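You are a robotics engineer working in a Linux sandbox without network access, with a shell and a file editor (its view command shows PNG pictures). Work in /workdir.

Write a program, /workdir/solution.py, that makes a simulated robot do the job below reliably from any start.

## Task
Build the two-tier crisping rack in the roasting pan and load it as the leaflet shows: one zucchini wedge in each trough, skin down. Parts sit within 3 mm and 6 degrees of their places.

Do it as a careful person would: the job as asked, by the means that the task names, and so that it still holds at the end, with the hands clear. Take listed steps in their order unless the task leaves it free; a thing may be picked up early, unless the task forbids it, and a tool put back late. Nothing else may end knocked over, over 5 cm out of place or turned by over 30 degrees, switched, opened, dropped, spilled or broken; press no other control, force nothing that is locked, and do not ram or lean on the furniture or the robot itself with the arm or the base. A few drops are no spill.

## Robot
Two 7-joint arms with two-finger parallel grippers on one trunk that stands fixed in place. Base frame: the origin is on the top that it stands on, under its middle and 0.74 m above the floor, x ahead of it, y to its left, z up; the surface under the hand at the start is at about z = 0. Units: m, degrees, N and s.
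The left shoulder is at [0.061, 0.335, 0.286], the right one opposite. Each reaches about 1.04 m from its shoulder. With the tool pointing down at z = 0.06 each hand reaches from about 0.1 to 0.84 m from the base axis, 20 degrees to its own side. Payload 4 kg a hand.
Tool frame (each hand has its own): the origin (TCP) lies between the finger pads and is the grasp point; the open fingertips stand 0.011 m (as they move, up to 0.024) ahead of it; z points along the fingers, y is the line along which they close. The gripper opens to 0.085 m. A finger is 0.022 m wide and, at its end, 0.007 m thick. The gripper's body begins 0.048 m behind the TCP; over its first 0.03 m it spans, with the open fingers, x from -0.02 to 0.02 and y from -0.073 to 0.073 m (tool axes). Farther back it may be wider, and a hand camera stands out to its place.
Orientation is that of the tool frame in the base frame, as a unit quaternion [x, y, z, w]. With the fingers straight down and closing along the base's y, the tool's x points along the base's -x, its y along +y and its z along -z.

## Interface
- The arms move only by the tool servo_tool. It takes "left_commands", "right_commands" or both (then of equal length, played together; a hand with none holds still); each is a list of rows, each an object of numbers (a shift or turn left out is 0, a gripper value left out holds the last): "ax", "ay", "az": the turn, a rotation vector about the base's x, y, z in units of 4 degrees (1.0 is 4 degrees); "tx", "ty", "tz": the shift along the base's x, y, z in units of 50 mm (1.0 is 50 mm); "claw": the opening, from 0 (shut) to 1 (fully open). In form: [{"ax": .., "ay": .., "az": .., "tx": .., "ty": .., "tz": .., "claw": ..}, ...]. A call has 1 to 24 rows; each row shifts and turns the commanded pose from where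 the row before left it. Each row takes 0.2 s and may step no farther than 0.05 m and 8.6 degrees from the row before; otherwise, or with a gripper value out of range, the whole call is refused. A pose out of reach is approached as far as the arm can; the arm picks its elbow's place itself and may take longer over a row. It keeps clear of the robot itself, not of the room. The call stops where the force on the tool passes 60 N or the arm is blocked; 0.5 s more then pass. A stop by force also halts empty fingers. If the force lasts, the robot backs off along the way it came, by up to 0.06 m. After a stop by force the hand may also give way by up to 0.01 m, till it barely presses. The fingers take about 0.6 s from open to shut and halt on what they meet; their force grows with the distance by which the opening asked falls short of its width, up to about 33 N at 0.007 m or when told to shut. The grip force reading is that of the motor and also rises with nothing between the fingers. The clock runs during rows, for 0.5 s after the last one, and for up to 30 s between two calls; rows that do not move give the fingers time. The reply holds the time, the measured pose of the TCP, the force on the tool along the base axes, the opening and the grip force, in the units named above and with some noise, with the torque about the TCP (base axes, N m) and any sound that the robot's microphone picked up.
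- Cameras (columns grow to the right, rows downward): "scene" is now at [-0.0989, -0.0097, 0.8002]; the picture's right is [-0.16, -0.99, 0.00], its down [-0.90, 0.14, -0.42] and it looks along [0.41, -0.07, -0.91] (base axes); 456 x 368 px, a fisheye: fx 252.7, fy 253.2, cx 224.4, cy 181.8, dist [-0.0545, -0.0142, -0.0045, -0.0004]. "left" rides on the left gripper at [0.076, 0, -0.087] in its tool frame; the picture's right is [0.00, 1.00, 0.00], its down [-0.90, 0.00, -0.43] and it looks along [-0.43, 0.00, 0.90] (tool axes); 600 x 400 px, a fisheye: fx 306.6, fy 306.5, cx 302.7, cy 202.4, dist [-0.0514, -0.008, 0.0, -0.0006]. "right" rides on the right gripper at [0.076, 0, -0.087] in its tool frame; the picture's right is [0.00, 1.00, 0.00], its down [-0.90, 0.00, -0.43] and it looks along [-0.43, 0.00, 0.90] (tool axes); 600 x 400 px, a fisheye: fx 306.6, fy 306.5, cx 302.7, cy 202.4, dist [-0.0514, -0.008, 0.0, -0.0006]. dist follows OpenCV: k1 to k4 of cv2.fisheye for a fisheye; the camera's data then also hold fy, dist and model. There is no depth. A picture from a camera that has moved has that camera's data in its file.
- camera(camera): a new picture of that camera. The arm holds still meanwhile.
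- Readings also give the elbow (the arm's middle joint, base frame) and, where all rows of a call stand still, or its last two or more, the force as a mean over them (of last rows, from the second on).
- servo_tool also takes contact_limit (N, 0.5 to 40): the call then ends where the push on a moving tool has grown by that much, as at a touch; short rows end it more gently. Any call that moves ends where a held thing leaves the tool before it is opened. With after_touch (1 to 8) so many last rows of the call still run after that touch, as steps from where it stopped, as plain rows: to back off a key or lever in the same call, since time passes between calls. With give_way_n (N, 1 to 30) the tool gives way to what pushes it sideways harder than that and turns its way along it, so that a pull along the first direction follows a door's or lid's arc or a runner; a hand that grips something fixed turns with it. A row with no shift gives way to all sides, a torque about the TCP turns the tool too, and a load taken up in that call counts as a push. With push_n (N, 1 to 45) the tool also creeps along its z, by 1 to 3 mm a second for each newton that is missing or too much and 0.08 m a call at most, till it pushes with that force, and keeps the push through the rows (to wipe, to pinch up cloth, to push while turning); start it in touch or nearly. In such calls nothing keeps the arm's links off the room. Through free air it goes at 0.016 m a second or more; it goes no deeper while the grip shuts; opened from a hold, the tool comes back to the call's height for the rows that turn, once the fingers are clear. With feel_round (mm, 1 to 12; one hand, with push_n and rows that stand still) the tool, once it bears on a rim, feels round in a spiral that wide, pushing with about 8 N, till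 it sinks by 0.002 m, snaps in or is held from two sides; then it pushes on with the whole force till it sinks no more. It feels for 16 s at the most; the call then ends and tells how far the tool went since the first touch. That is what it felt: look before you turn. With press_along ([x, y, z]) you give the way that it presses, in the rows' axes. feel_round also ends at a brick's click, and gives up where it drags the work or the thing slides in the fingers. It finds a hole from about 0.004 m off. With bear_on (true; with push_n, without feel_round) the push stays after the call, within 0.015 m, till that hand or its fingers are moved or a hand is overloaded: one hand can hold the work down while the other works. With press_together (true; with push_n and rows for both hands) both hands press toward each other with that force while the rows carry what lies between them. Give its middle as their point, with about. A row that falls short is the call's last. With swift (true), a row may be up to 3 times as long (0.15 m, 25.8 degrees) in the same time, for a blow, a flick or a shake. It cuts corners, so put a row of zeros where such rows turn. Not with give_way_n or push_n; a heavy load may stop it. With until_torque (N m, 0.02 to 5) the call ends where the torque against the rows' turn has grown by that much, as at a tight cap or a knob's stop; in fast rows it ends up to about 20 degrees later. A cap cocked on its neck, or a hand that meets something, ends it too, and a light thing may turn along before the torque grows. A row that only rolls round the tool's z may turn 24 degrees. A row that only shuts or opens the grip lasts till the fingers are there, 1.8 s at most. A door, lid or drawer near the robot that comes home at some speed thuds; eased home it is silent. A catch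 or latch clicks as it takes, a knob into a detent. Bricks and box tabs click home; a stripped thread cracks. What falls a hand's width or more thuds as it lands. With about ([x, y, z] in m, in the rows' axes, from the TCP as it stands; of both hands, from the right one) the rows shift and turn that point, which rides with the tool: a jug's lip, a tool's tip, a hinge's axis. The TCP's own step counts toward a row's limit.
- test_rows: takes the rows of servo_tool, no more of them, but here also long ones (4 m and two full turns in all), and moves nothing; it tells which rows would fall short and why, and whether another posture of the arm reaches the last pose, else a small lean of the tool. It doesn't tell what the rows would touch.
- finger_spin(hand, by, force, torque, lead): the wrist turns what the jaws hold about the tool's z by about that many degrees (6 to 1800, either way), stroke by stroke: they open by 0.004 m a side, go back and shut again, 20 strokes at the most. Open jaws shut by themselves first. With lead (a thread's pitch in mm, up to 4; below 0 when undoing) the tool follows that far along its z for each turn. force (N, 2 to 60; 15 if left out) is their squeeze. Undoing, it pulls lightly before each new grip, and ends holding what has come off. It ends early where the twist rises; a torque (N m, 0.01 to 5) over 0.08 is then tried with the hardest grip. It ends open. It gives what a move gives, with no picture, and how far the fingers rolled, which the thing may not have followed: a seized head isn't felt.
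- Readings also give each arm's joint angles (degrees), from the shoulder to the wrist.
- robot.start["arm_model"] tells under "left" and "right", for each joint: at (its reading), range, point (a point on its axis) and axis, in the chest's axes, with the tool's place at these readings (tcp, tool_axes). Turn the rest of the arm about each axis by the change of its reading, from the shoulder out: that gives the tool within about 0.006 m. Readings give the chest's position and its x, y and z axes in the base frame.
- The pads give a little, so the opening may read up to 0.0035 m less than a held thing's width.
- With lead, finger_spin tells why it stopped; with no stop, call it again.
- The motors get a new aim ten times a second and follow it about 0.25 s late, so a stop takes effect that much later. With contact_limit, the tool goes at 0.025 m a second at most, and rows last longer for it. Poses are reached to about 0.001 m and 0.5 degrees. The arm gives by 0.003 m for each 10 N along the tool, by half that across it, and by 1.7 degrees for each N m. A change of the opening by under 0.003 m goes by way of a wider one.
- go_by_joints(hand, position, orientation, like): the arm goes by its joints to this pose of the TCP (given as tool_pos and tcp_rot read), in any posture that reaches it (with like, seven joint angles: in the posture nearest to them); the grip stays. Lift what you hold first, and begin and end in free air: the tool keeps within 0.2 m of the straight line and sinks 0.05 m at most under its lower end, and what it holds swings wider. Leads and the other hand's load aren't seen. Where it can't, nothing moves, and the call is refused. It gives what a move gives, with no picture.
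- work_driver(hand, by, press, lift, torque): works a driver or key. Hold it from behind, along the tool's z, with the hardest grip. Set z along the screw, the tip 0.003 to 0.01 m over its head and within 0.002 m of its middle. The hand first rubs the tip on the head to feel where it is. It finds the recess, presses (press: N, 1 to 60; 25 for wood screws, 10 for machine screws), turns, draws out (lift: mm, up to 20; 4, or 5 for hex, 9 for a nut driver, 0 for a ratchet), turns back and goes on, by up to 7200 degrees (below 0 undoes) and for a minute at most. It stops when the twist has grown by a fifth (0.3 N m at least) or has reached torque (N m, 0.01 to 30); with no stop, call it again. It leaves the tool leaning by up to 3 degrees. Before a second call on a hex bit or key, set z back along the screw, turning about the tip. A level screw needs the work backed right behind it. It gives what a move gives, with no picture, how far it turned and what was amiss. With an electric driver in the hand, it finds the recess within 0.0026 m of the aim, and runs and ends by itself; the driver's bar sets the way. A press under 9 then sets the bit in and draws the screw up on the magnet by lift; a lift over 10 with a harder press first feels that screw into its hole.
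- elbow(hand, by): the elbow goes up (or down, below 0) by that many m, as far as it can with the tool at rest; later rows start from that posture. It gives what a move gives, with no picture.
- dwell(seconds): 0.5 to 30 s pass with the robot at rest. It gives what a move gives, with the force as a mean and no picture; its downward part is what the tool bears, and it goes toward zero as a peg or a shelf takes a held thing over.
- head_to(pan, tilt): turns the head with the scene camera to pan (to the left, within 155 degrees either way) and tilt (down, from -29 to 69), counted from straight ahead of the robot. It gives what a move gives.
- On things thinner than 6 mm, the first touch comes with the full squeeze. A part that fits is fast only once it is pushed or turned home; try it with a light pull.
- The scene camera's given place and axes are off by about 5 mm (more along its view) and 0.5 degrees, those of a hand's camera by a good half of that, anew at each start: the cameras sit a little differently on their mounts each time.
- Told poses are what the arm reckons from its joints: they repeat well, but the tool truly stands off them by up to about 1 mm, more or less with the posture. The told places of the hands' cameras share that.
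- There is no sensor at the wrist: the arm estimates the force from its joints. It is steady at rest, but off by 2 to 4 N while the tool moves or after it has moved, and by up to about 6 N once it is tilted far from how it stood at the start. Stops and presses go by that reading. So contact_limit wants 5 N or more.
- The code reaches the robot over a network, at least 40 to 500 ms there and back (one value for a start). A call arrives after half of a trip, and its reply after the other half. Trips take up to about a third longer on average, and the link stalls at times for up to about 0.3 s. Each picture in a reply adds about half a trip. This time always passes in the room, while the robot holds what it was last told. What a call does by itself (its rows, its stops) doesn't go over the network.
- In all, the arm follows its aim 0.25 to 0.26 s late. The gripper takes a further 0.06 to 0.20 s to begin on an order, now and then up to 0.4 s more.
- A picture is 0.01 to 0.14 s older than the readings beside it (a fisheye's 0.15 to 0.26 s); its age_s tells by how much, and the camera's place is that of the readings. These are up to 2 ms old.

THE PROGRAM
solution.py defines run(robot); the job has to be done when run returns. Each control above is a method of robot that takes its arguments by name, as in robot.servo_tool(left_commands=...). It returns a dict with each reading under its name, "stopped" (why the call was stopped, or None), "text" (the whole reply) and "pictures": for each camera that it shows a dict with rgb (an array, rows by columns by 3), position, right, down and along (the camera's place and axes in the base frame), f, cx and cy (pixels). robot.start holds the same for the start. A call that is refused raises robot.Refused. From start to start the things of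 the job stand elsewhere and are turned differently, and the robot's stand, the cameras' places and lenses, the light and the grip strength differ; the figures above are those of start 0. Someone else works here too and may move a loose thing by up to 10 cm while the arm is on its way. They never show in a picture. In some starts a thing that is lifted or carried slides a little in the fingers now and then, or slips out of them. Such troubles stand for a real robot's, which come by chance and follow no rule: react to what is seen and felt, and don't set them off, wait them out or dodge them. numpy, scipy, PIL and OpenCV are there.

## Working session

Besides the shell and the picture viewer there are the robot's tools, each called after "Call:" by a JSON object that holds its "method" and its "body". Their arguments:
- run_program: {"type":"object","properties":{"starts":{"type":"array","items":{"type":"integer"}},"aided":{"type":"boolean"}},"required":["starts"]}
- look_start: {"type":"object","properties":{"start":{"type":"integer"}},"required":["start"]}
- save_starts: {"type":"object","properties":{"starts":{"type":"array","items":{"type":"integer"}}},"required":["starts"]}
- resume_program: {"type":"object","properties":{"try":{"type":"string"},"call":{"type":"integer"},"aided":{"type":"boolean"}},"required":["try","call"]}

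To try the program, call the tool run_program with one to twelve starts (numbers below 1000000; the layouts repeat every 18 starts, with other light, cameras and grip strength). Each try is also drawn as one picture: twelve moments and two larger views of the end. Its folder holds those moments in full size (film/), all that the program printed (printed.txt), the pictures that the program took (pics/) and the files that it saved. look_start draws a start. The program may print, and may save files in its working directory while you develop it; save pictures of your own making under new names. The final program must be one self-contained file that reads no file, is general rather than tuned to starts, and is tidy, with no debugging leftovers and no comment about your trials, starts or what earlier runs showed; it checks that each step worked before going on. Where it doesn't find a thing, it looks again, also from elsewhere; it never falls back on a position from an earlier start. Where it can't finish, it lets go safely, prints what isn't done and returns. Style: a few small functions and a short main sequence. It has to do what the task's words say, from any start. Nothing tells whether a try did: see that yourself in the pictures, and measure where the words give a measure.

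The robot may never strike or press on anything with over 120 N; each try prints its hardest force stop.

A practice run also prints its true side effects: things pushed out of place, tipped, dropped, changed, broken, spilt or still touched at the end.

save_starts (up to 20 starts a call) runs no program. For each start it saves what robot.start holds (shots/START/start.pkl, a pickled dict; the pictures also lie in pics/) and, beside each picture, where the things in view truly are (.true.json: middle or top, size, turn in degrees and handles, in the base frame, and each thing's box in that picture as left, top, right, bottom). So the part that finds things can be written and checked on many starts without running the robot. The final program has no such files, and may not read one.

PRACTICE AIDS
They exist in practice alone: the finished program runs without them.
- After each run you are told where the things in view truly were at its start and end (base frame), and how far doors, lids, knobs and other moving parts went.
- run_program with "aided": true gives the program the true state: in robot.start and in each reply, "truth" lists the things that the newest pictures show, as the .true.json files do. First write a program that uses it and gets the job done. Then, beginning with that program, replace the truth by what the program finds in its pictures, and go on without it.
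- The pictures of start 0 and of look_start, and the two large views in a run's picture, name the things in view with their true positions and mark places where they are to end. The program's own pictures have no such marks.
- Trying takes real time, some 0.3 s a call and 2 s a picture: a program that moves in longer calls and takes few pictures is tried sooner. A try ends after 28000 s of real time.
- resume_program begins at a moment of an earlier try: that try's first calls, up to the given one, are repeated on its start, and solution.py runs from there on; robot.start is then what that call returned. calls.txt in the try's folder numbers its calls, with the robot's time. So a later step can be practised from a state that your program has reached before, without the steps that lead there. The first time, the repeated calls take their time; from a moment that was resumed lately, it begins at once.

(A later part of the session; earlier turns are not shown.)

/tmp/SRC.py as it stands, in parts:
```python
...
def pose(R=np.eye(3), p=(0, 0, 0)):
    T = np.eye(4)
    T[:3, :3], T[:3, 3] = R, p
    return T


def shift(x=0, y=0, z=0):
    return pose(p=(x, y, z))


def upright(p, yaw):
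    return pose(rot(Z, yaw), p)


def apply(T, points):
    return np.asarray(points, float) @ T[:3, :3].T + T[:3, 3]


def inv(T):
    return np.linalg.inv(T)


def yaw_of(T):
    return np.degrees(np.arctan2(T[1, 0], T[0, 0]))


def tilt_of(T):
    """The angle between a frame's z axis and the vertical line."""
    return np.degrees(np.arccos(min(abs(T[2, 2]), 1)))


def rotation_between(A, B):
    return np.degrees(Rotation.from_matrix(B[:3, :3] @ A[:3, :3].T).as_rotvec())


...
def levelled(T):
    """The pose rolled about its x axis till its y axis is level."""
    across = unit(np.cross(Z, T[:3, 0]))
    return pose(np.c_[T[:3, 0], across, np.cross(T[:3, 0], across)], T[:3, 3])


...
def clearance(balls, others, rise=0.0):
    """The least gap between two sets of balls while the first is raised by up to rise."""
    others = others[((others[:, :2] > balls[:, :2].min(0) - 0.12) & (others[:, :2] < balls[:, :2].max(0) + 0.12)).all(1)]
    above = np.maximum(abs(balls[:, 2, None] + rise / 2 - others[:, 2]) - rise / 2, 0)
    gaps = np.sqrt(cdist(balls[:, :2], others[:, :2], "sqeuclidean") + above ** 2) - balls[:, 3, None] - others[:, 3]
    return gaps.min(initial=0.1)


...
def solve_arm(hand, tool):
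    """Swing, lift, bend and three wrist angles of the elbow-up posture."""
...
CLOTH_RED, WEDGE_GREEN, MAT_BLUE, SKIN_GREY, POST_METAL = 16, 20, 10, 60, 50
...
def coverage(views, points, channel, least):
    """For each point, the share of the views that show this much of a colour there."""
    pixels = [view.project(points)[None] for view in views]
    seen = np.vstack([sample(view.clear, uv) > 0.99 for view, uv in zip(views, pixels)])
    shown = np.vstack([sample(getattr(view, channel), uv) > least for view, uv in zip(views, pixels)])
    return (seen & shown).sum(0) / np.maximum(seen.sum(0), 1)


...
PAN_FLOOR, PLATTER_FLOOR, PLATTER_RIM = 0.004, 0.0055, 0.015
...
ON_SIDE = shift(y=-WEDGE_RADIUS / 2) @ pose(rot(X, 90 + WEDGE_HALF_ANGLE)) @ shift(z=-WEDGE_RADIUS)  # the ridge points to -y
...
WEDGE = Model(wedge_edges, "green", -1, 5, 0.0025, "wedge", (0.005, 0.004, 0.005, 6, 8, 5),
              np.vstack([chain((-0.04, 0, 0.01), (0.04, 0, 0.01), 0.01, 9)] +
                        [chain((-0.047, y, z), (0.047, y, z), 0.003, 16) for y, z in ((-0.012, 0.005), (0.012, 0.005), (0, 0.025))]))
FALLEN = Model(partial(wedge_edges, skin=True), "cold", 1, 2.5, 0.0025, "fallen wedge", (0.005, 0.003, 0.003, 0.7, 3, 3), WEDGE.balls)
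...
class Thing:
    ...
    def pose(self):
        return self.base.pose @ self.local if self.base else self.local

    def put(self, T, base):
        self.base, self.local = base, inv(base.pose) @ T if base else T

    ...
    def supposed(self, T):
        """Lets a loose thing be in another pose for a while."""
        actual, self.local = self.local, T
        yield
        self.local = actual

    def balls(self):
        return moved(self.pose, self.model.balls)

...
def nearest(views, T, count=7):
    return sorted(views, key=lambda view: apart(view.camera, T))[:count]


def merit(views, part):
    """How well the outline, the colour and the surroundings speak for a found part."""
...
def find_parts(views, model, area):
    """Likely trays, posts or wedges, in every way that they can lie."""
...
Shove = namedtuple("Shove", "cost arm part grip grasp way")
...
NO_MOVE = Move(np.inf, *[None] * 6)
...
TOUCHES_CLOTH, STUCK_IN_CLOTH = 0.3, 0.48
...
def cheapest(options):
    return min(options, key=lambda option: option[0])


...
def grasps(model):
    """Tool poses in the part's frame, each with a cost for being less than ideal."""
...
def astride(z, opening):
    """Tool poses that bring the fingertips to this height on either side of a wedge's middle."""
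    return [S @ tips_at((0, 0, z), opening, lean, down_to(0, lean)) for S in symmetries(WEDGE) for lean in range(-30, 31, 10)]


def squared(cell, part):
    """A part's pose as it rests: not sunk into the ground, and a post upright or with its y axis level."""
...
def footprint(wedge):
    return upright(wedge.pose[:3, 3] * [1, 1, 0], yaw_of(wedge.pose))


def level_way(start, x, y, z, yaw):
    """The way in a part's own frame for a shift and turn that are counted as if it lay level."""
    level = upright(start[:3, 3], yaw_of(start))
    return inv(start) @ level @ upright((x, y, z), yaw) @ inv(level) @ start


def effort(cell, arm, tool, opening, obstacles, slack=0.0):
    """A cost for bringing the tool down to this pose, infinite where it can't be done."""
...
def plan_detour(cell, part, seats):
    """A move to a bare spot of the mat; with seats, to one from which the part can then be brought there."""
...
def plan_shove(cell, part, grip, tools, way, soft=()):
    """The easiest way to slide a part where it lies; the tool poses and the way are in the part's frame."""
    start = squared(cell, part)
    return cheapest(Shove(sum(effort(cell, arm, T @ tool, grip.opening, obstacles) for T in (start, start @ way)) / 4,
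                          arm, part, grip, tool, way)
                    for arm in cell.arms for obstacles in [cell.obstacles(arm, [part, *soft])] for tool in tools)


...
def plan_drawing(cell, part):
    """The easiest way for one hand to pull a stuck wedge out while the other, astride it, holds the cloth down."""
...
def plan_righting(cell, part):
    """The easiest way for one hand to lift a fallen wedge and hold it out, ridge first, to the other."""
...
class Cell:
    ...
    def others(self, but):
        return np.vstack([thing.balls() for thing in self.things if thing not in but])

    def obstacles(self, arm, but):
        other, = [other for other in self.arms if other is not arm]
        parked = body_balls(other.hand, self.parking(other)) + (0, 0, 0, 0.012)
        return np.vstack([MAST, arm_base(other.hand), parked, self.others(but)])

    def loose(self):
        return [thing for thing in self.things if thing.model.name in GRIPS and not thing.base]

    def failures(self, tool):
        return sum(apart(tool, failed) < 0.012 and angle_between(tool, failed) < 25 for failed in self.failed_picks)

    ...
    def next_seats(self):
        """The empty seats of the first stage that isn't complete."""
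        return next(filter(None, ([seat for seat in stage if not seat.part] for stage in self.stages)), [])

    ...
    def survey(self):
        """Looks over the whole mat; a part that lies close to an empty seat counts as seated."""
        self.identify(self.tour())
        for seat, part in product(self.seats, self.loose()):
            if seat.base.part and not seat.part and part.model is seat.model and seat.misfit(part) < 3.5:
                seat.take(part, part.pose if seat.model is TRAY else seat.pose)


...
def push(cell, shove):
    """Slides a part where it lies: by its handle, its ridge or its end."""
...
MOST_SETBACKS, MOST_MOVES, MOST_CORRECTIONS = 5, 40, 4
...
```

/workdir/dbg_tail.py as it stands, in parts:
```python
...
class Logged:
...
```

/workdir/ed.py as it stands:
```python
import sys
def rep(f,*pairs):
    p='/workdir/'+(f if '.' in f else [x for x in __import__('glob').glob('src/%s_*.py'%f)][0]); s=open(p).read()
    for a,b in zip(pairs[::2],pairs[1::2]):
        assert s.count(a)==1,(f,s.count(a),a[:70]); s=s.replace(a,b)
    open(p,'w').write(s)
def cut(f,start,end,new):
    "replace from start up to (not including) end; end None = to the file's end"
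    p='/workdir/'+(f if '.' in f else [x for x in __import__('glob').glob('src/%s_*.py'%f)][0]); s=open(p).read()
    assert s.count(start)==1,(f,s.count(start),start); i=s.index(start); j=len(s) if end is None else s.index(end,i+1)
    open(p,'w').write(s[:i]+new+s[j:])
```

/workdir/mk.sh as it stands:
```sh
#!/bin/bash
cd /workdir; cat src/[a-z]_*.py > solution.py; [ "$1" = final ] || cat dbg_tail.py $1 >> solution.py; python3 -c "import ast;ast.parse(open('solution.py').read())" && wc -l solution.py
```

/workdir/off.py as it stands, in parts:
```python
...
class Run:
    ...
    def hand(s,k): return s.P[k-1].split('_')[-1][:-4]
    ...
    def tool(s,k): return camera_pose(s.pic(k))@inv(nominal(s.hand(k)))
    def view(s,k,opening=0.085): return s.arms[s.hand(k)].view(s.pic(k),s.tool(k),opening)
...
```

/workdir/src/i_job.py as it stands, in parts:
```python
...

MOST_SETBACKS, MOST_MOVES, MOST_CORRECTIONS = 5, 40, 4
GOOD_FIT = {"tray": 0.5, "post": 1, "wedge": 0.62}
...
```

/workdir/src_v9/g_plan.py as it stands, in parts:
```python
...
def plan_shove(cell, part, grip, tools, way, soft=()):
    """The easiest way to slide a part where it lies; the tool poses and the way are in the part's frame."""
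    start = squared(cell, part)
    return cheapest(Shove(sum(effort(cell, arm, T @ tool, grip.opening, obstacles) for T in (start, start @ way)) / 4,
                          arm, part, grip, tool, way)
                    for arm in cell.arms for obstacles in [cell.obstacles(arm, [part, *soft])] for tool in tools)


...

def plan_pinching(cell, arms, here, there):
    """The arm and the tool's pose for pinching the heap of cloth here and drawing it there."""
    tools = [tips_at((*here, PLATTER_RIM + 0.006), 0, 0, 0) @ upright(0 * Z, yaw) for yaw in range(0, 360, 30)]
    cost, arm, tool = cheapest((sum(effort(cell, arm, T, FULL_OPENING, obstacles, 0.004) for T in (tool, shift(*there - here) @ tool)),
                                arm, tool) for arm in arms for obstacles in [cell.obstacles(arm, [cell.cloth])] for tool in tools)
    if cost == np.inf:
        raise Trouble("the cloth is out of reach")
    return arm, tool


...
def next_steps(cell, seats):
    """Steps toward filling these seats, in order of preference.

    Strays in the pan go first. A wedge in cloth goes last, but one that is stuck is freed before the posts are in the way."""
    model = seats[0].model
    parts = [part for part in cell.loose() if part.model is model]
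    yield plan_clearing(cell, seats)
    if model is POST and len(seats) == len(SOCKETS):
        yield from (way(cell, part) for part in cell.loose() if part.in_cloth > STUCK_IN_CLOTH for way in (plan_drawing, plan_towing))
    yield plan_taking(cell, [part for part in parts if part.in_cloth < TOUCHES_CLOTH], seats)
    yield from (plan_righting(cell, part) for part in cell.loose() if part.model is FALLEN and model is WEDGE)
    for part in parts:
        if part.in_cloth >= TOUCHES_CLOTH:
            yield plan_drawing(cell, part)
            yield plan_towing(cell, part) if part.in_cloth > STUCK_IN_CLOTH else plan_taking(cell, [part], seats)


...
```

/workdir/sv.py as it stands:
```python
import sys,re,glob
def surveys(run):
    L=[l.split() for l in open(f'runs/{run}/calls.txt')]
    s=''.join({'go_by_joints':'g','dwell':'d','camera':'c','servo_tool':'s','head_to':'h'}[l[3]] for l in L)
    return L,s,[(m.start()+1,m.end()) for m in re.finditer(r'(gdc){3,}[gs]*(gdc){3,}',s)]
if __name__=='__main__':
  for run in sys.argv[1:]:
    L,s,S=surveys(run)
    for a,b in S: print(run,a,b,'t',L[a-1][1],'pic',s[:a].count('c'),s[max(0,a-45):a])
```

Call:
{"method": "run_program", "body": {"starts": [0], "aided": true}}

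```text
start 0: the program ran to its end; ended at 252 s after 145 calls; force stops 0; side effects: none; picture: runs/062_start0/film.png
truly, at the start (base frame, m): roasting pan middle [0.308, -0.127, 0.012], turned -89.0 degrees; trough tray middle [0.28, -0.45, 0.036], turned -90.0 degrees; zucchini wedge middle [0.201, 0.275, 0.029], turned 83.0 degrees; zucchini wedge middle [0.141, 0.134, 0.015], turned 13.0 degrees; zucchini wedge middle [0.239, 0.191, 0.029], turned -74.0 degrees; zucchini wedge middle [0.446, -0.051, 0.015], turned -31.0 degrees; trough tray middle [0.418, -0.45, 0.036], turned -90.0 degrees; zucchini wedge middle [0.448, 0.319, 0.015], turned 36.0 degrees; zucchini wedge middle [0.279, 0.103, 0.028], turned -74.0 degrees; zucchini wedge middle [0.328, 0.354, 0.023], turned -31.0 degrees; zucchini wedge middle [0.439, 0.089, 0.03], turned -34.0 degrees; rack post middle [0.202, -0.287, 0.037], turned 118.0 degrees; rack post middle [0.127, -0.131, 0.037], turned 111.0 degrees; rack post middle [0.148, -0.179, 0.037], turned -105.0 degrees; rack post middle [0.144, -0.323, 0.037], turned 140.0 degrees; leaflet middle [0.612, -0.022, 0.133], turned -92.0 degrees
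truly, at the end (base frame, m): roasting pan middle [0.308, -0.127, 0.012], turned -89.0 degrees; trough tray middle [0.28, -0.45, 0.036], turned -90.0 degrees; zucchini wedge middle [0.201, 0.275, 0.029], turned 83.0 degrees; zucchini wedge middle [0.141, 0.134, 0.015], turned 13.0 degrees; zucchini wedge middle [0.239, 0.191, 0.029], turned -75.0 degrees; zucchini wedge middle [0.446, -0.051, 0.015], turned -31.0 degrees; trough tray middle [0.418, -0.45, 0.036], turned -90.0 degrees; zucchini wedge middle [0.448, 0.319, 0.015], turned 36.0 degrees; zucchini wedge middle [0.279, 0.103, 0.028], turned -73.0 degrees; zucchini wedge middle [0.328, 0.354, 0.023], turned -31.0 degrees; zucchini wedge middle [0.439, 0.089, 0.03], turned -34.0 degrees; rack post middle [0.202, -0.287, 0.037], turned 118.0 degrees; rack post middle [0.127, -0.131, 0.037], turned 111.0 degrees; rack post middle [0.148, -0.179, 0.037], turned -105.0 degrees; rack post middle [0.144, -0.323, 0.037], turned 140.0 degrees; draining platter middle [0.32, 0.175, 0.008], turned -90.0 degrees
z 0.009 sq 0.019 lean 10 shut 0.0232 up 0.0188 None 0.0188/0N 0.0188/0N 0.0188/0N rose 0.0011 0
z 0.009 sq 0.015 lean 0 shut 0.0223 up 0.0151 None 0.0151/0N 0.0151/0N 0.0151/0N rose 0.0004 1
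z 0.012 sq 0.012 lean 10 shut 0.0188 up 0.0116 None 0.0116/0N 0.0116/0N 0.0116/0N rose -0.0002 0
z 0.007 sq 0.02 lean 10 shut 0.0249 up 0.0203 None 0.0203/0N 0.0203/0N 0.0203/0N rose -0.0005 3
```

```bash
cd /workdir && cat > x22b.py <<'E'
def run(robot):
    global _R
    _R = Logged(robot)
    cell = Cell(_R); cell.survey()
    def state(tag):
        print(tag, [(t['name'][:6], t['centre'], t.get('turn', t.get('yaw')), t['tilt']) for t in _R.truth if 'platter' in t['name'] or ('wedge' in t['name'] and t['centre'][1] > 0.25)])
    part = min((p for p in cell.loose() if p.model is WEDGE), key=lambda p: np.hypot(*(p.pose[:2, 3] - (0.222, 0.351))))
    cell.things = [t for t in cell.things if t is part or t not in cell.loose() or t.model is not WEDGE or t.pose[1, 3] < 0.2]
    print('part', part.pose[:3, 3].round(4), yaw_of(part.pose), tilt_of(part.pose), 'platter', cell.platter.pose[:3, 3].round(4))
    for dx, yaw, z, grip in VARIANTS:
        start = squared(cell, part)
        y = dx * np.sign(start[0, 1])
        s = plan_shove(cell, part, grip, astride(z, grip.width), level_way(start, 0, y, 0, yaw), [cell.platter])
        print('variant', dx, yaw, z, 'cost', s.cost, s.arm.hand, tilt_of(s.grasp))
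        if s.cost < np.inf:
            try: push(cell, s)
            except Trouble as t: print('trouble', t); state('after'); break
            state('after'); print(' est', part.pose[:3, 3].round(4), yaw_of(part.pose), tilt_of(part.pose), 'takeable', plan_detour(cell, part, None).cost)
E
(cat x22b.py; echo "VARIANTS = [(0.047, 0, 0.014, LOOSE_GRIP)]") > x22.py; ./mk.sh x22.py
```

```text
1900 solution.py
```

Call:
{"method": "resume_program", "body": {"try": "061_start115", "call": 1148, "aided": true}}

```text
start 115: the program ran to its end; ended at 2410 s after 83 calls; force stops 0; side effects: none; picture: runs/063_start115/film.png
truly, at the start (base frame, m): roasting pan middle [0.294, 0.073, 0.012], turned -87.0 degrees; trough tray middle [0.28, -0.25, 0.036], turned -90.0 degrees; zucchini wedge middle [0.372, 0.515, 0.015], turned 98.0 degrees; zucchini wedge middle [0.117, 0.22, 0.015], turned -155.0 degrees; zucchini wedge middle [0.387, 0.396, 0.02], turned -176.0 degrees; zucchini wedge middle [0.223, 0.299, 0.028], turned 131.0 degrees; trough tray middle [0.418, -0.25, 0.036], turned -90.0 degrees; zucchini wedge middle [0.16, 0.415, 0.015], turned 10.0 degrees; zucchini wedge middle [0.26, 0.542, 0.023], turned -167.0 degrees; zucchini wedge middle [0.467, 0.268, 0.015], turned 179.0 degrees; zucchini wedge middle [0.458, 0.141, 0.015], turned 172.0 degrees; rack post middle [0.186, -0.411, 0.037], turned 113.0 degrees; rack post middle [0.144, -0.347, 0.037], turned -144.0 degrees; rack post middle [0.183, -0.104, 0.037], turned 147.0 degrees; rack post middle [0.109, -0.053, 0.037], turned -173.0 degrees; leaflet middle [0.61, 0.075, 0.133], turned -90.0 degrees
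truly, at the end (base frame, m): roasting pan middle [0.294, 0.073, 0.012], turned -87.0 degrees; trough tray middle [0.294, 0.074, 0.09], turned -87.0 degrees; zucchini wedge middle [0.298, -0.014, 0.088], turned 92.0 degrees; zucchini wedge middle [0.292, 0.112, 0.088], turned 93.0 degrees; trough tray middle [0.295, 0.074, 0.028], turned -87.0 degrees; zucchini wedge middle [0.285, 0.16, 0.088], turned -87.0 degrees; zucchini wedge middle [0.22, 0.333, 0.015], turned -176.0 degrees; zucchini wedge middle [0.29, 0.161, 0.026], turned 93.0 degrees; rack post middle [0.337, 0.196, 0.043], turned -104.0 degrees; rack post middle [0.241, 0.192, 0.043], turned 129.0 degrees; draining platter middle [0.36, 0.384, 0.008], turned -85.0 degrees; orange t-shirt middle [0.284, 0.629, 0.025], its own corners (two of the hem, then the upper outer ends) [[0.363, 0.641, 0.002], [0.29, 0.633, 0.001], [0.232, 0.735, 0.001], [0.338, 0.559, 0.001]], the middle of its top edge [0.196, 0.658, 0.005], 20% lying open; carrier cover middle [0.375, 0.93, 0.053], turned -90.0 degrees; horseradish pot middle [0.24, 0.91, 0.021], turned -90.0 degrees; white pot lid middle [0.16, 0.91, 0.006], turned -90.0 degrees; mayonnaise pot middle [0.24, 0.99, 0.021], turned -90.0 degrees
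part [0.1709 0.3272 0.0034] -83.3306974425712 2.509665150643606 platter [0.3191 0.3745 0.    ]
variant 0.047 0 0.014 cost 0.568835179716447 right 29.999999999999993
after [('zucchi', [0.22, 0.333, 0.015], -176.0, 0), ('draini', [0.36, 0.384, 0.008], -85.0, 0)]
 est [ 0.2191  0.3329 -0.0033] -85.93889803024193 4.245732531451866 takeable 5.648627881370399
```

```bash
cd /workdir && ./mk.sh final && cmp solution.py final_v9.py && cmp solution.py runs/060_start115/solution.py && md5sum solution.py
```

```text
1785 solution.py
1b31a470ac67fc20b5349f1f5fa86de7  solution.py
```

Call:
{"method": "run_program", "body": {"starts": [118,122,126,127]}}

```text
start 118: the program ran to its end; ended at 2068 s after 1202 calls; force stops 0; side effects: kid tee was pushed out of place; picture: runs/064_start118/film.png
truly, at the start (base frame, m): roasting pan middle [0.302, 0.285, 0.012], turned -90.0 degrees; trough tray middle [0.28, -0.05, 0.036], turned -90.0 degrees; zucchini wedge middle [0.185, 0.706, 0.025], turned -129.0 degrees; zucchini wedge middle [0.155, 0.585, 0.015], turned 159.0 degrees; zucchini wedge middle [0.257, 0.601, 0.028], turned 86.0 degrees; zucchini wedge middle [0.29, 0.514, 0.028], turned 71.0 degrees; trough tray middle [0.418, -0.05, 0.036], turned -90.0 degrees; zucchini wedge middle [0.419, 0.743, 0.015], turned -29.0 degrees; zucchini wedge middle [0.383, 0.599, 0.028], turned -94.0 degrees; zucchini wedge middle [0.446, 0.285, 0.015], turned 69.0 degrees; zucchini wedge middle [0.292, 0.751, 0.024], turned 178.0 degrees; rack post middle [0.095, -0.115, 0.037], turned -35.0 degrees; rack post middle [0.168, 0.132, 0.037], turned -171.0 degrees; rack post middle [0.103, -0.178, 0.037], turned -1.0 degrees; rack post middle [0.138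, -0.176, 0.037], turned -155.0 degrees; rack board middle [0.33, -0.05, 0.013], turned -90.0 degrees
truly, at the end (base frame, m): roasting pan middle [0.302, 0.285, 0.012], turned -90.0 degrees; trough tray middle [0.302, 0.285, 0.09], turned -91.0 degrees; zucchini wedge middle [0.302, 0.25, 0.088], turned -91.0 degrees; zucchini wedge middle [0.302, 0.197, 0.088], turned 89.0 degrees; zucchini wedge middle [0.303, 0.373, 0.088], turned 89.0 degrees; trough tray middle [0.302, 0.285, 0.028], turned -90.0 degrees; zucchini wedge middle [0.302, 0.249, 0.026], turned -91.0 degrees; zucchini wedge middle [0.301, 0.198, 0.026], turned 90.0 degrees; zucchini wedge middle [0.309, 0.587, 0.028], turned -179.0 degrees; rack post middle [0.349, 0.164, 0.043], turned -6.0 degrees; rack post middle [0.253, 0.165, 0.043], turned -170.0 degrees; rack post middle [0.351, 0.404, 0.043], turned 57.0 degrees; rack post middle [0.255, 0.405, 0.043], turned 55.0 degrees; orange t-shirt middle [0.288, 0.745, 0.024], its own corners (two of the hem, then the upper outer ends) [[0.363, 0.819, 0.002], [0.294, 0.807, 0.002], [0.211, 0.867, 0.001], [0.335, 0.668, 0.01]], the middle of its top edge [0.227, 0.743, 0.007], 27% lying open; red napkin middle [0.297, -0.318, 0.02], its own corners [[0.263, -0.262, 0.001], [0.216, -0.331, 0.003], [0.271, -0.399, 0.016], [0.409, -0.234, 0.024]], 24% lying open; draining platter middle [0.319, 0.575, 0.008], turned -90.0 degrees
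Setback: the right hand did not get there: it fell short.
Setback: the wedge slipped in the fingers.
Setback: the wedge slipped in the fingers.
Setback: no wedge can be taken.
Setback: no wedge can be taken.
Setback: no wedge can be taken.
Setback: no wedge can be taken.
Setback: no wedge can be taken.
Not done: wedge on the upper tray missing.

start 122: the program ran to its end; ended at 2150 s after 1385 calls; force stops 0; side effects: none; picture: runs/064_start122/film.png
truly, at the start (base frame, m): roasting pan middle [0.31, 0.175, 0.012], turned -90.0 degrees; trough tray middle [0.28, -0.15, 0.036], turned -90.0 degrees; zucchini wedge middle [0.387, 0.454, 0.021], turned -5.0 degrees; zucchini wedge middle [0.271, 0.442, 0.028], turned 91.0 degrees; zucchini wedge middle [0.251, 0.615, 0.015], turned 101.0 degrees; zucchini wedge middle [0.219, 0.394, 0.028], turned -94.0 degrees; trough tray middle [0.418, -0.15, 0.036], turned -90.0 degrees; zucchini wedge middle [0.407, 0.638, 0.022], turned -12.0 degrees; zucchini wedge middle [0.162, 0.564, 0.015], turned 164.0 degrees; zucchini wedge middle [0.446, 0.124, 0.015], turned 136.0 degrees; zucchini wedge middle [0.489, 0.435, 0.023], turned -69.0 degrees; rack post middle [0.115, -0.031, 0.037], turned -145.0 degrees; rack post middle [0.136, -0.238, 0.037], turned -34.0 degrees; rack post middle [0.183, -0.077, 0.049], turned -6.0 degrees; rack post middle [0.208, 0.015, 0.037], turned -42.0 degrees; leaflet middle [0.612, 0.176, 0.133], turned -89.0 degrees
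truly, at the end (base frame, m): roasting pan middle [0.31, 0.175, 0.012], turned -90.0 degrees; trough tray middle [0.31, 0.176, 0.09], turned -90.0 degrees; zucchini wedge middle [0.31, 0.139, 0.088], turned -90.0 degrees; zucchini wedge middle [0.31, 0.14, 0.026], turned 90.0 degrees; zucchini wedge middle [0.31, 0.263, 0.088], turned 90.0 degrees; trough tray middle [0.31, 0.177, 0.028], turned -90.0 degrees; zucchini wedge middle [0.431, 0.614, 0.018], turned 163.0 degrees; zucchini wedge middle [0.311, 0.088, 0.088], turned 90.0 degrees; zucchini wedge middle [0.31, 0.088, 0.026], turned 90.0 degrees; rack post middle [0.262, 0.056, 0.043], turned -146.0 degrees; rack post middle [0.358, 0.296, 0.043], turned -5.0 degrees; rack post middle [0.358, 0.056, 0.043], turned -5.0 degrees; rack post middle [0.262, 0.296, 0.043], turned -12.0 degrees; orange t-shirt middle [0.282, 0.735, 0.031], its own corners (two of the hem, then the upper outer ends) [[0.361, 0.74, 0.001], [0.289, 0.732, 0.001], [0.233, 0.834, 0.001], [0.336, 0.659, 0.001]], the middle of its top edge [0.198, 0.759, 0.005], 21% lying open; red napkin middle [0.297, -0.418, 0.02], its own corners [[0.263, -0.362, 0.001], [0.216, -0.431, 0.003], [0.271, -0.499, 0.016], [0.409, -0.334, 0.024]], 24% lying open; rack board middle [0.33, -0.15, 0.013], turned -90.0 degrees
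Setback: the left hand did not get there: stopped in row 8 (left hand): the held thing left the tool; the commanded pose is now the measured one.
Setback: the wedge is not where it was.
Setback: the left hand did not get there: stopped in row 8 (left hand): the held thing left the tool; the commanded pose is now the measured one.
Setback: the right hand did not get there: it fell short.
Setback: the right hand did not get there: it fell short.
Setback: the right hand did not get there: it fell short.
Setback: the right hand did not get there: it fell short.
Setback: the right hand did not get there: it fell short.
Setback: the right hand did not get there: it fell short.
Setback: the left hand did not get there: stopped in row 8 (left hand): the held thing left the tool; the commanded pose is now the measured one.
Setback: the fingers landed on something beside the wedge.
Setback: the wedge is not where it was.
Setback: the wedge is not where it was.
Setback: no wedge can be taken.
Not done: wedge on the upper tray missing.

start 126: the program ran to its end; ended at 1218 s after 676 calls; force stops 0; side effects: none; picture: runs/064_start126/film.png
truly, at the start (base frame, m): roasting pan middle [0.308, -0.127, 0.012], turned -89.0 degrees; trough tray middle [0.28, -0.45, 0.036], turned -90.0 degrees; zucchini wedge middle [0.201, 0.275, 0.029], turned 83.0 degrees; zucchini wedge middle [0.141, 0.134, 0.015], turned 13.0 degrees; zucchini wedge middle [0.239, 0.191, 0.029], turned -74.0 degrees; zucchini wedge middle [0.446, -0.051, 0.015], turned -31.0 degrees; trough tray middle [0.418, -0.45, 0.036], turned -90.0 degrees; zucchini wedge middle [0.448, 0.319, 0.015], turned 36.0 degrees; zucchini wedge middle [0.279, 0.103, 0.028], turned -74.0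 degrees; zucchini wedge middle [0.328, 0.354, 0.023], turned -31.0 degrees; zucchini wedge middle [0.439, 0.089, 0.03], turned -34.0 degrees; rack post middle [0.202, -0.287, 0.037], turned 118.0 degrees; rack post middle [0.127, -0.131, 0.037], turned 111.0 degrees; rack post middle [0.148, -0.179, 0.037], turned -105.0 degrees; rack post middle [0.144, -0.323, 0.037], turned 140.0 degrees; leaflet middle [0.612, -0.022, 0.133], turned -92.0 degrees
truly, at the end (base frame, m): roasting pan middle [0.308, -0.127, 0.012], turned -89.0 degrees; trough tray middle [0.309, -0.127, 0.09], turned -89.0 degrees; zucchini wedge middle [0.31, -0.091, 0.088], turned 90.0 degrees; zucchini wedge middle [0.308, -0.04, 0.088], turned -90.0 degrees; zucchini wedge middle [0.309, -0.163, 0.026], turned -89.0 degrees; zucchini wedge middle [0.31, -0.215, 0.026], turned 91.0 degrees; trough tray middle [0.309, -0.128, 0.028], turned -89.0 degrees; zucchini wedge middle [0.31, -0.162, 0.088], turned 90.0 degrees; zucchini wedge middle [0.311, -0.214, 0.088], turned -89.0 degrees; rack post middle [0.262, -0.248, 0.043], turned 33.0 degrees; rack post middle [0.355, -0.007, 0.043], turned 109.0 degrees; rack post middle [0.358, -0.247, 0.043], turned -139.0 degrees; rack post middle [0.259, -0.008, 0.043], turned 170.0 degrees; carrier cover middle [0.375, 0.73, 0.053], turned -90.0 degrees; red napkin middle [0.298, -0.718, 0.02], its own corners [[0.263, -0.662, 0.001], [0.216, -0.731, 0.003], [0.271, -0.799, 0.016], [0.41, -0.634, 0.024]], 24% lying open; orange t-shirt middle [0.284, 0.44, 0.022], its own corners (two of the hem, then the upper outer ends) [[0.37, 0.453, 0.002], [0.291, 0.461, 0.002], [0.227, 0.549, 0.001], [0.319, 0.319, 0.001]], the middle of its top edge [0.19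, 0.471, 0.005], 25% lying open
The rack is built and loaded.

start 127: the program ran to its end; ended at 917 s after 580 calls; force stops 0; side effects: none; picture: runs/064_start127/film.png
truly, at the start (base frame, m): roasting pan middle [0.333, -0.029, 0.012], turned -92.0 degrees; trough tray middle [0.28, -0.35, 0.036], turned -90.0 degrees; zucchini wedge middle [0.229, 0.405, 0.015], turned 90.0 degrees; zucchini wedge middle [0.298, 0.327, 0.027], turned 97.0 degrees; zucchini wedge middle [0.259, 0.248, 0.028], turned -89.0 degrees; zucchini wedge middle [0.403, 0.182, 0.029], turned 73.0 degrees; trough tray middle [0.418, -0.35, 0.036], turned -90.0 degrees; zucchini wedge middle [0.405, 0.423, 0.015], turned -89.0 degrees; zucchini wedge middle [0.488, 0.253, 0.015], turned -6.0 degrees; zucchini wedge middle [0.378, 0.25, 0.028], turned -87.0 degrees; zucchini wedge middle [0.104, 0.075, 0.015], turned 111.0 degrees; rack post middle [0.107, -0.091, 0.037], turned -179.0 degrees; rack post middle [0.105, -0.143, 0.037], turned -78.0 degrees; rack post middle [0.108, -0.46, 0.037], turned -107.0 degrees; rack post middle [0.168, -0.199, 0.037], turned -129.0 degrees; leaflet middle [0.61, -0.025, 0.133], turned -90.0 degrees
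truly, at the end (base frame, m): roasting pan middle [0.333, -0.029, 0.012], turned -92.0 degrees; trough tray middle [0.333, -0.029, 0.09], turned 88.0 degrees; zucchini wedge middle [0.332, -0.066, 0.088], turned 88.0 degrees; zucchini wedge middle [0.336, 0.058, 0.088], turned 88.0 degrees; zucchini wedge middle [0.33, -0.117, 0.088], turned 88.0 degrees; trough tray middle [0.333, -0.029, 0.028], turned -92.0 degrees; zucchini wedge middle [0.335, 0.006, 0.088], turned -92.0 degrees; zucchini wedge middle [0.332, -0.064, 0.026], turned 88.0 degrees; zucchini wedge middle [0.331, -0.117, 0.026], turned -92.0 degrees; rack post middle [0.385, 0.089, 0.043], turned -180.0 degrees; rack post middle [0.377, -0.152, 0.043], turned -80.0 degrees; rack post middle [0.289, 0.093, 0.043], turned 71.0 degrees; rack post middle [0.281, -0.147, 0.043], turned 167.0 degrees; red napkin middle [0.297, -0.618, 0.02], its own corners [[0.263, -0.562, 0.001], [0.216, -0.631, 0.003], [0.271, -0.699, 0.016], [0.409, -0.534, 0.024]], 24% lying open; carrier cover middle [0.375, 0.83, 0.053], turned -90.0 degrees; orange t-shirt middle [0.282, 0.535, 0.031], its own corners (two of the hem, then the upper outer ends) [[0.361, 0.54, 0.001], [0.289, 0.532, 0.001], [0.233, 0.634, 0.001], [0.338, 0.458, 0.001]], the middle of its top edge [0.198, 0.559, 0.005], 21% lying open
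The rack is built and loaded.
```

```bash
cd /workdir && python3 sv.py 064_start118 064_start122 | cut -c1-110 && python3 - <<'E'
from sv import surveys
import glob,cv2,numpy as np
ims=[]
for run,back in (('064_start118',{1:[0],2:[1,0],3:[0]}),('064_start122',{4:[0],5:[0],7:[0],10:[0],11:[0],12:[0]})):
    P=[p for p in sorted(glob.glob(f'runs/{run}/pics/*.png'),key=lambda p:int(p.split('/')[-1].split('_')[0])) if '/000_' not in p]
    L,s,S=surveys(run)
    ks=[s[:S[i][0]].count('c')-b for i,bs in back.items() if i<len(S) for b in bs]+[s[:S[-1][0]].count('c')+2]
    for k in ks:
        im=cv2.resize(cv2.imread(P[k-1]),(330,220),interpolation=cv2.INTER_AREA); cv2.putText(im,run[-3:]+' %d '%k+P[k-1].split('_')[-1][:-4],(3,15),0,0.5,(0,255,255),1); ims.append(im)
while len(ims)%4: ims.append(0*ims[0])
cv2.imwrite('v/a.png',np.vstack([np.hstack(ims[i:i+4]) for i in range(0,len(ims),4)]))
E
```

```text
064_start118 5 54 t 25.3 pic 1 hcgsg
064_start118 338 399 t 588.5 pic 63 sssssssdcsgsdcssdcsssssssssssdcsggsdcsssssgsg
064_start118 440 507 t 778.4 pic 87 cgdcgsgsdcsdcsggsdcssdcsssssgsssssssssgsssgsg
064_start118 548 597 t 972.4 pic 113 cgdcgsgsdcsdcsggsdcssdcsssssgsssssssssgsssgsg
064_start118 913 974 t 1601.4 pic 183 ssssdcsdcssssssdcsgsdcssdcssssssssssssdcssssg
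064_start118 987 1054 t 1721.9 pic 205 gdcgdcgdcgdcgsgdcgdcgdcgdcgdcgdcgsgsdcsdcsssg
064_start118 1067 1116 t 1847.6 pic 229 gdcgdcgdcgdcgsgdcgdcgdcgdcgdcgdcgsgsdcsdcsssg
064_start118 1129 1190 t 1956.0 pic 247 gdcgdcgdcgdcgdcgdcgsgdcgdcgdcgdcgsgsdcsdcsssg
064_start122 5 60 t 14.3 pic 1 hcgsg
064_start122 116 171 t 196.2 pic 28 sssdcsdcssssssdcsgsgsdcsdcsgsdcssdcsssssssssg
064_start122 196 263 t 327.3 pic 50 gsgdcgdcgdcgdcgdcgdcgsgsdcsdcsggsdcssdcsssgsg
064_start122 349 404 t 563.3 pic 86 sdcssdcssssssdcsdcssssssdcsgsdcssdcsssssssssg
064_start122 845 900 t 1343.7 pic 177 sggsdcssdcsssssssssssdcsgsdcssssssssssssssgsg
064_start122 1016 1071 t 1609.5 pic 214 sdcssdcssssssdcsdcssssssdcsgsdcssdcsssssssssg
064_start122 1098 1165 t 1728.6 pic 236 gdcgdcgdcgdcgdcgdcgsgsdcsdcgsdcssdcsssssssssg
064_start122 1182 1237 t 1845.9 pic 261 dcgsgdcgdcgdcgdcgdcgdcgdcgdcgsgsdcsdcgsdcsssg
064_start122 1318 1373 t 2056.2 pic 293 dcggsdcssdcsssssssssdcsgsgsdcsdcgsdcssdcssssg
```

View /workdir/v/a.png

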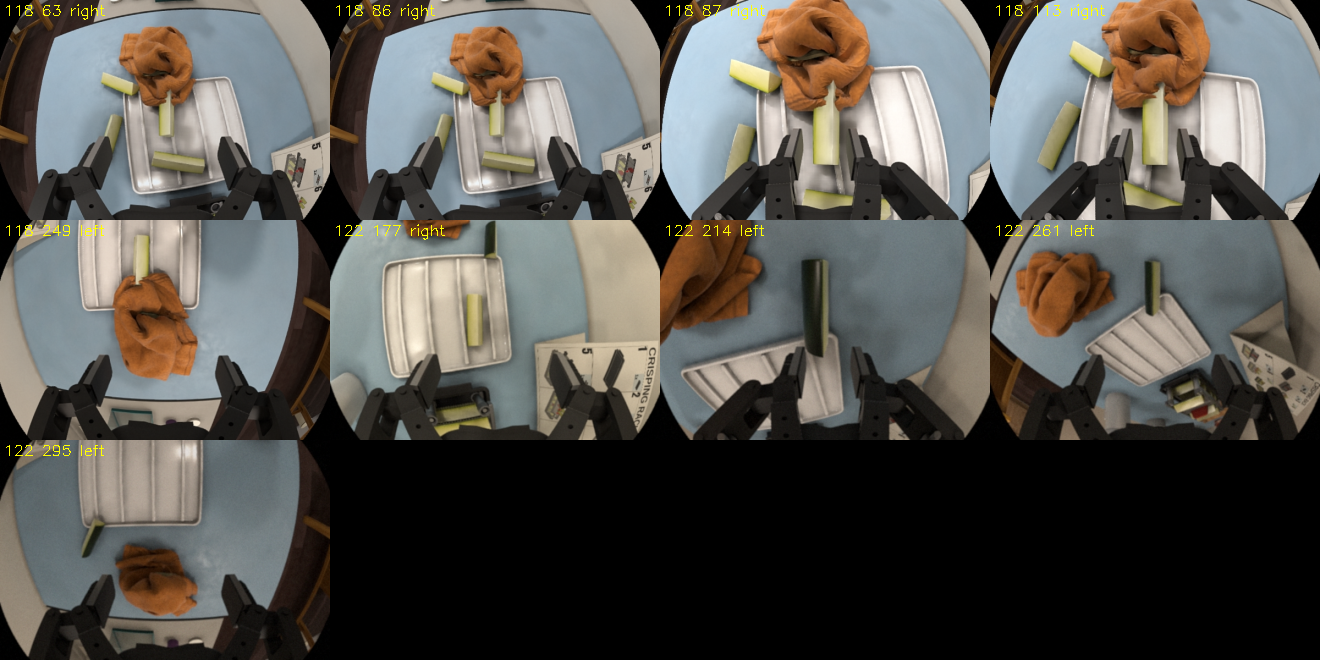

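```bash
cd /workdir && cat > t112.py <<'E'
from off import *
import time
r=Run('064_start118'); c=r.cell(); r.survey(c,3); 
print([s.name for s in c.seats if s.part].__len__(), c.next_seats()[0].name)
for p in c.loose():
    if p.model in (WEDGE,FALLEN): print(p.model.name,p.pose[:3,3].round(3),round(yaw_of(p.pose)),round(tilt_of(p.pose)),round(p.in_cloth,2))
p=max(c.loose(),key=lambda p:p.in_cloth)
for f in (plan_drawing,plan_towing):
    t=time.time(); s=f(c,p); print(f.__name__,s.cost,s.arm and s.arm.hand,time.time()-t,flush=True)
start=squared(c,p)
for x,y,yaw in ((-0.04,0,0),(-0.08,0,0),(-0.12,0,0),(0,0,30),(0,0,-30),(0,0,60),(0,0,-60),(0,0,90),(0,0,-90),(0.04,0,0),(-0.03,-0.05,0),(-0.03,0.05,0)):
    with p.supposed(footprint(p)@upright((x,y,PLATTER_RIM-0.002),yaw)): print(x,y,yaw,'free %.3f'%clearance(p.balls(),c.others([p,c.cloth,c.platter])),round(plan_drawing(c,p).cost,1))
E
cat > t113.py <<'E'
from off import *
r=Run('064_start122'); c=r.cell()
for i in (4,7):
    c=r.cell(); r.survey(c,i)
    for p in c.loose():
        if p.model in (WEDGE,FALLEN) and p.pose[1,3]>0.3:
            print(i,p.model.name,p.pose[:3,3].round(3),round(yaw_of(p.pose)),round(p.share,2),'pitch',round(np.degrees(np.arcsin(p.pose[2,0]))),'roll',rotation_between(np.eye(4),inv(levelled(p.pose@inv(ON_SIDE)))@p.pose@inv(ON_SIDE)).round(),flush=True)
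            if p.model is FALLEN:
                print(' righting',plan_righting(c,p).cost)
                for arm in c.arms:
                    ob=c.obstacles(arm,[p])
                    print(' ',arm.hand,[(round(apply(ON_SIDE@g,0.023*Z)[0]*1000),round(tilt_of(squared(c,p)@g)),round(e,1)) for g,pen in grasps(FALLEN) for e in [effort(c,arm,squared(c,p)@g,0.036,ob)+pen] if e<np.inf])
for k in (175,176,177): T=r.tool(k); print(k,r.hand(k),T[:3,3].round(3),round(yaw_of(T)),round(tilt_of(T)),solve_arm(r.hand(k),T).round())
L,s,S_=surveys('064_start122'); print(s[404:845][-140:]); print(s[900:1016])
E
(timeout 150 python3 t112.py > t112.out 2>&1 & timeout 150 python3 t113.py > t113.out 2>&1; wait); cat t112.out t113.out
```

```text
5 post
wedge [0.184 0.702 0.012] -36 19 0.33
wedge [0.29  0.515 0.014] -19 3 0.0
wedge [0.155 0.586 0.001] 68 3 0.0
wedge [0.297 0.604 0.017] 99 18 0.84
plan_drawing inf None 0.0398411750793457
plan_towing inf None 4.0927605628967285
-0.04 0 0 free -0.008 inf
-0.08 0 0 free -0.015 7.1
-0.12 0 0 free -0.015 inf
0 0 30 free 0.033 inf
0 0 -30 free 0.021 inf
0 0 60 free 0.051 inf
0 0 -60 free 0.023 inf
0 0 90 free 0.038 inf
0 0 -90 free 0.038 inf
0.04 0 0 free 0.037 inf
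-0.03 -0.05 0 free 0.018 inf
-0.03 0.05 0 free -0.016 inf
4 wedge [0.377 0.455 0.006] -95 0.89 pitch 0 roll [-122.   -0.   -0.]
4 fallen wedge [0.418 0.634 0.023] 81 0.66 pitch -10 roll [-1. -0.  0.]
 righting 0.4642128902682938
  left [(-28, 18, np.float64(1.3)), (-27, 32, np.float64(3.5)), (-26, 37, np.float64(5.4)), (-14, 18, np.float64(0.5)), (-13, 32, np.float64(3.0)), (-12, 37, np.float64(4.9)), (14, 18, np.float64(0.6)), (13, 17, np.float64(4.7)), (15, 32, np.float64(3.3)), (16, 37, np.float64(5.3)), (28, 18, np.float64(1.4)), (27, 17, np.float64(5.0)), (29, 32, np.float64(4.1)), (30, 37, np.float64(6.3))]
  right []
7 wedge [0.43  0.617 0.003] 54 0.55 pitch -13 roll [-128.    0.    0.]
175 right [0.38  0.448 0.103] 94 24 [ 72.  79.   7. -12.  72. -18.]
176 right [0.366 0.444 0.116] 96 30 [ 72.  65.  39. -13.  49. -13.]
177 right [0.334 0.414 0.23 ] 93 31 [ 76.  54.  44. -18.  56.  -6.]
sdcssdcsssssssdcsdcssssssdcsgsdcssdcssssssssdcsgsdcssdcsssssssssdcsgsdcssdcsssssssdcsdcssssssdcsggsdcssdcsssssssssssdcsgsdcssssssssssssssgsg
gsgsdcsdcggsdcssdcsssssssssssdcsgsgsdcsdcggsdcssdcssssssssdcsgsgsdcsdcgsdcssdcssssssdcsdcssssssdcsgsdcssdcsssssssssg
```

```bash
cd /workdir && cat > e23.py <<'E'
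from ed import *
rep('g','''    return cheapest(Shove(sum(effort(cell, arm, T @ tool, grip.opening, obstacles) for T in (start, start @ way)) / 4,
                          arm, part, grip, tool, way)''','''    return cheapest(Shove(sum(effort(cell, arm, T @ tool, grip.opening, obstacles) for T in (start, start @ way)) / 4 +
                          cell.failures(start @ tool) / 2, arm, part, grip, tool, way)''')
rep('g','''def plan_pinching(''','''def plan_making_way(cell, part):
    """A move to a bare spot for a wedge that lies in front of a stuck one."""
    for other in cell.loose():
        x, y, _ = apply(inv(footprint(part)), other.pose[:3, 3])
        if other.model is WEDGE and other.in_cloth < TOUCHES_CLOTH and -0.16 < x < 0 and abs(y) < 0.06:
            return plan_detour(cell, other, None)
    return NO_MOVE


def plan_pinching(''')
rep('g','''        yield from (way(cell, part) for part in cell.loose() if part.in_cloth > STUCK_IN_CLOTH for way in (plan_drawing, plan_towing))''',
'''        yield from (way(cell, part) for part in cell.loose() if part.in_cloth > STUCK_IN_CLOTH
                    for way in (plan_drawing, plan_towing, plan_making_way))''')
rep('i','MOST_SETBACKS, MOST_MOVES, MOST_CORRECTIONS = 5, 40, 4','MOST_SETBACKS, MOST_MOVES, MOST_CORRECTIONS = 7, 40, 4')
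E
python3 e23.py && ./mk.sh final
cat > t112.py <<'E'
from off import *
r=Run('064_start118'); c=r.cell(); r.survey(c,3)
p=max(c.loose(),key=lambda p:p.in_cloth)
m=plan_making_way(c,p); print(m.cost,m.arm and (m.arm.hand,m.part.pose[:3,3].round(3),m.seat.pose[:3,3].round(3)),flush=True)
m.part.put(m.seat.pose,None)
for f in (plan_drawing,plan_towing,plan_making_way):
    s=f(c,p); print(f.__name__,s.cost,s.arm and s.arm.hand,getattr(s,'way',np.eye(4))[:3,3].round(3),flush=True)
E
cat > t113.py <<'E'
from off import *
r=Run('064_start122')
for i in (6,7,8):
    views=[r.view(k) for k in r.ks(*r.S[i])]
    near=nearest(views,shift(0.43,0.62),10)
    found=find_parts(near,WEDGE,[(0.33,0.52),(0.53,0.72)])
    out=sorted(((merit(views,p),p) for p in found),key=lambda o:-o[0])
    dark=lambda p: max(1-coverage(nearest(views,p.pose,5),apply(p.pose,np.linspace((-0.04,y,0.012),(0.04,y,0.012),9)),'grey',SKIN_GREY).mean() for y in (-0.008,0.008))
    print(i,[(p.model.name[:2],round(m,2),round(p.share,2),p.pose[:3,3].round(3).tolist(),round(yaw_of(p.pose)),'dark %.2f'%dark(p)) for m,p in out[:3]+[o for o in out if o[1].model is FALLEN][:1]],flush=True)
E
(timeout 100 python3 t112.py > t112.out 2>&1 & timeout 100 python3 t113.py > t113.out 2>&1; wait); cat t112.out t113.out
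```

```text
1795 solution.py
3.8409583565928873 ('left', array([0.29 , 0.515, 0.014]), array([0.15 , 0.456, 0.   ]))
plan_drawing 4.224114990674068 right [0. 0. 0.]
plan_towing 2.8990806409181444 left [0.001 0.001 0.005]
plan_making_way inf None [0. 0. 0.]
6 [('we', np.float64(0.46), 0.46, [0.429, 0.618, 0.004], 54, 'dark 1.00'), ('we', np.float64(0.45), 0.45, [0.43, 0.618, 0.004], 54, 'dark 1.00'), ('we', np.float64(0.43), 0.43, [0.431, 0.618, 0.002], 54, 'dark 0.94'), ('fa', np.float64(0.4), 0.5, [0.422, 0.624, 0.026], 54, 'dark 0.47')]
7 [('we', np.float64(0.55), 0.55, [0.43, 0.617, 0.004], 54, 'dark 0.75'), ('we', np.float64(0.54), 0.54, [0.43, 0.617, 0.004], 54, 'dark 0.75'), ('we', np.float64(0.54), 0.54, [0.43, 0.617, 0.003], 54, 'dark 0.75'), ('fa', np.float64(-0.1), 0.55, [0.423, 0.624, 0.025], 55, 'dark 0.47')]
8 [('we', np.float64(0.46), 0.46, [0.429, 0.618, 0.005], 55, 'dark 0.97'), ('we', np.float64(0.45), 0.45, [0.429, 0.618, 0.005], 55, 'dark 0.97'), ('we', np.float64(0.44), 0.44, [0.43, 0.617, 0.004], 53, 'dark 0.86'), ('fa', np.float64(-0.1), 0.48, [0.423, 0.624, 0.025], 55, 'dark 0.53')]
```

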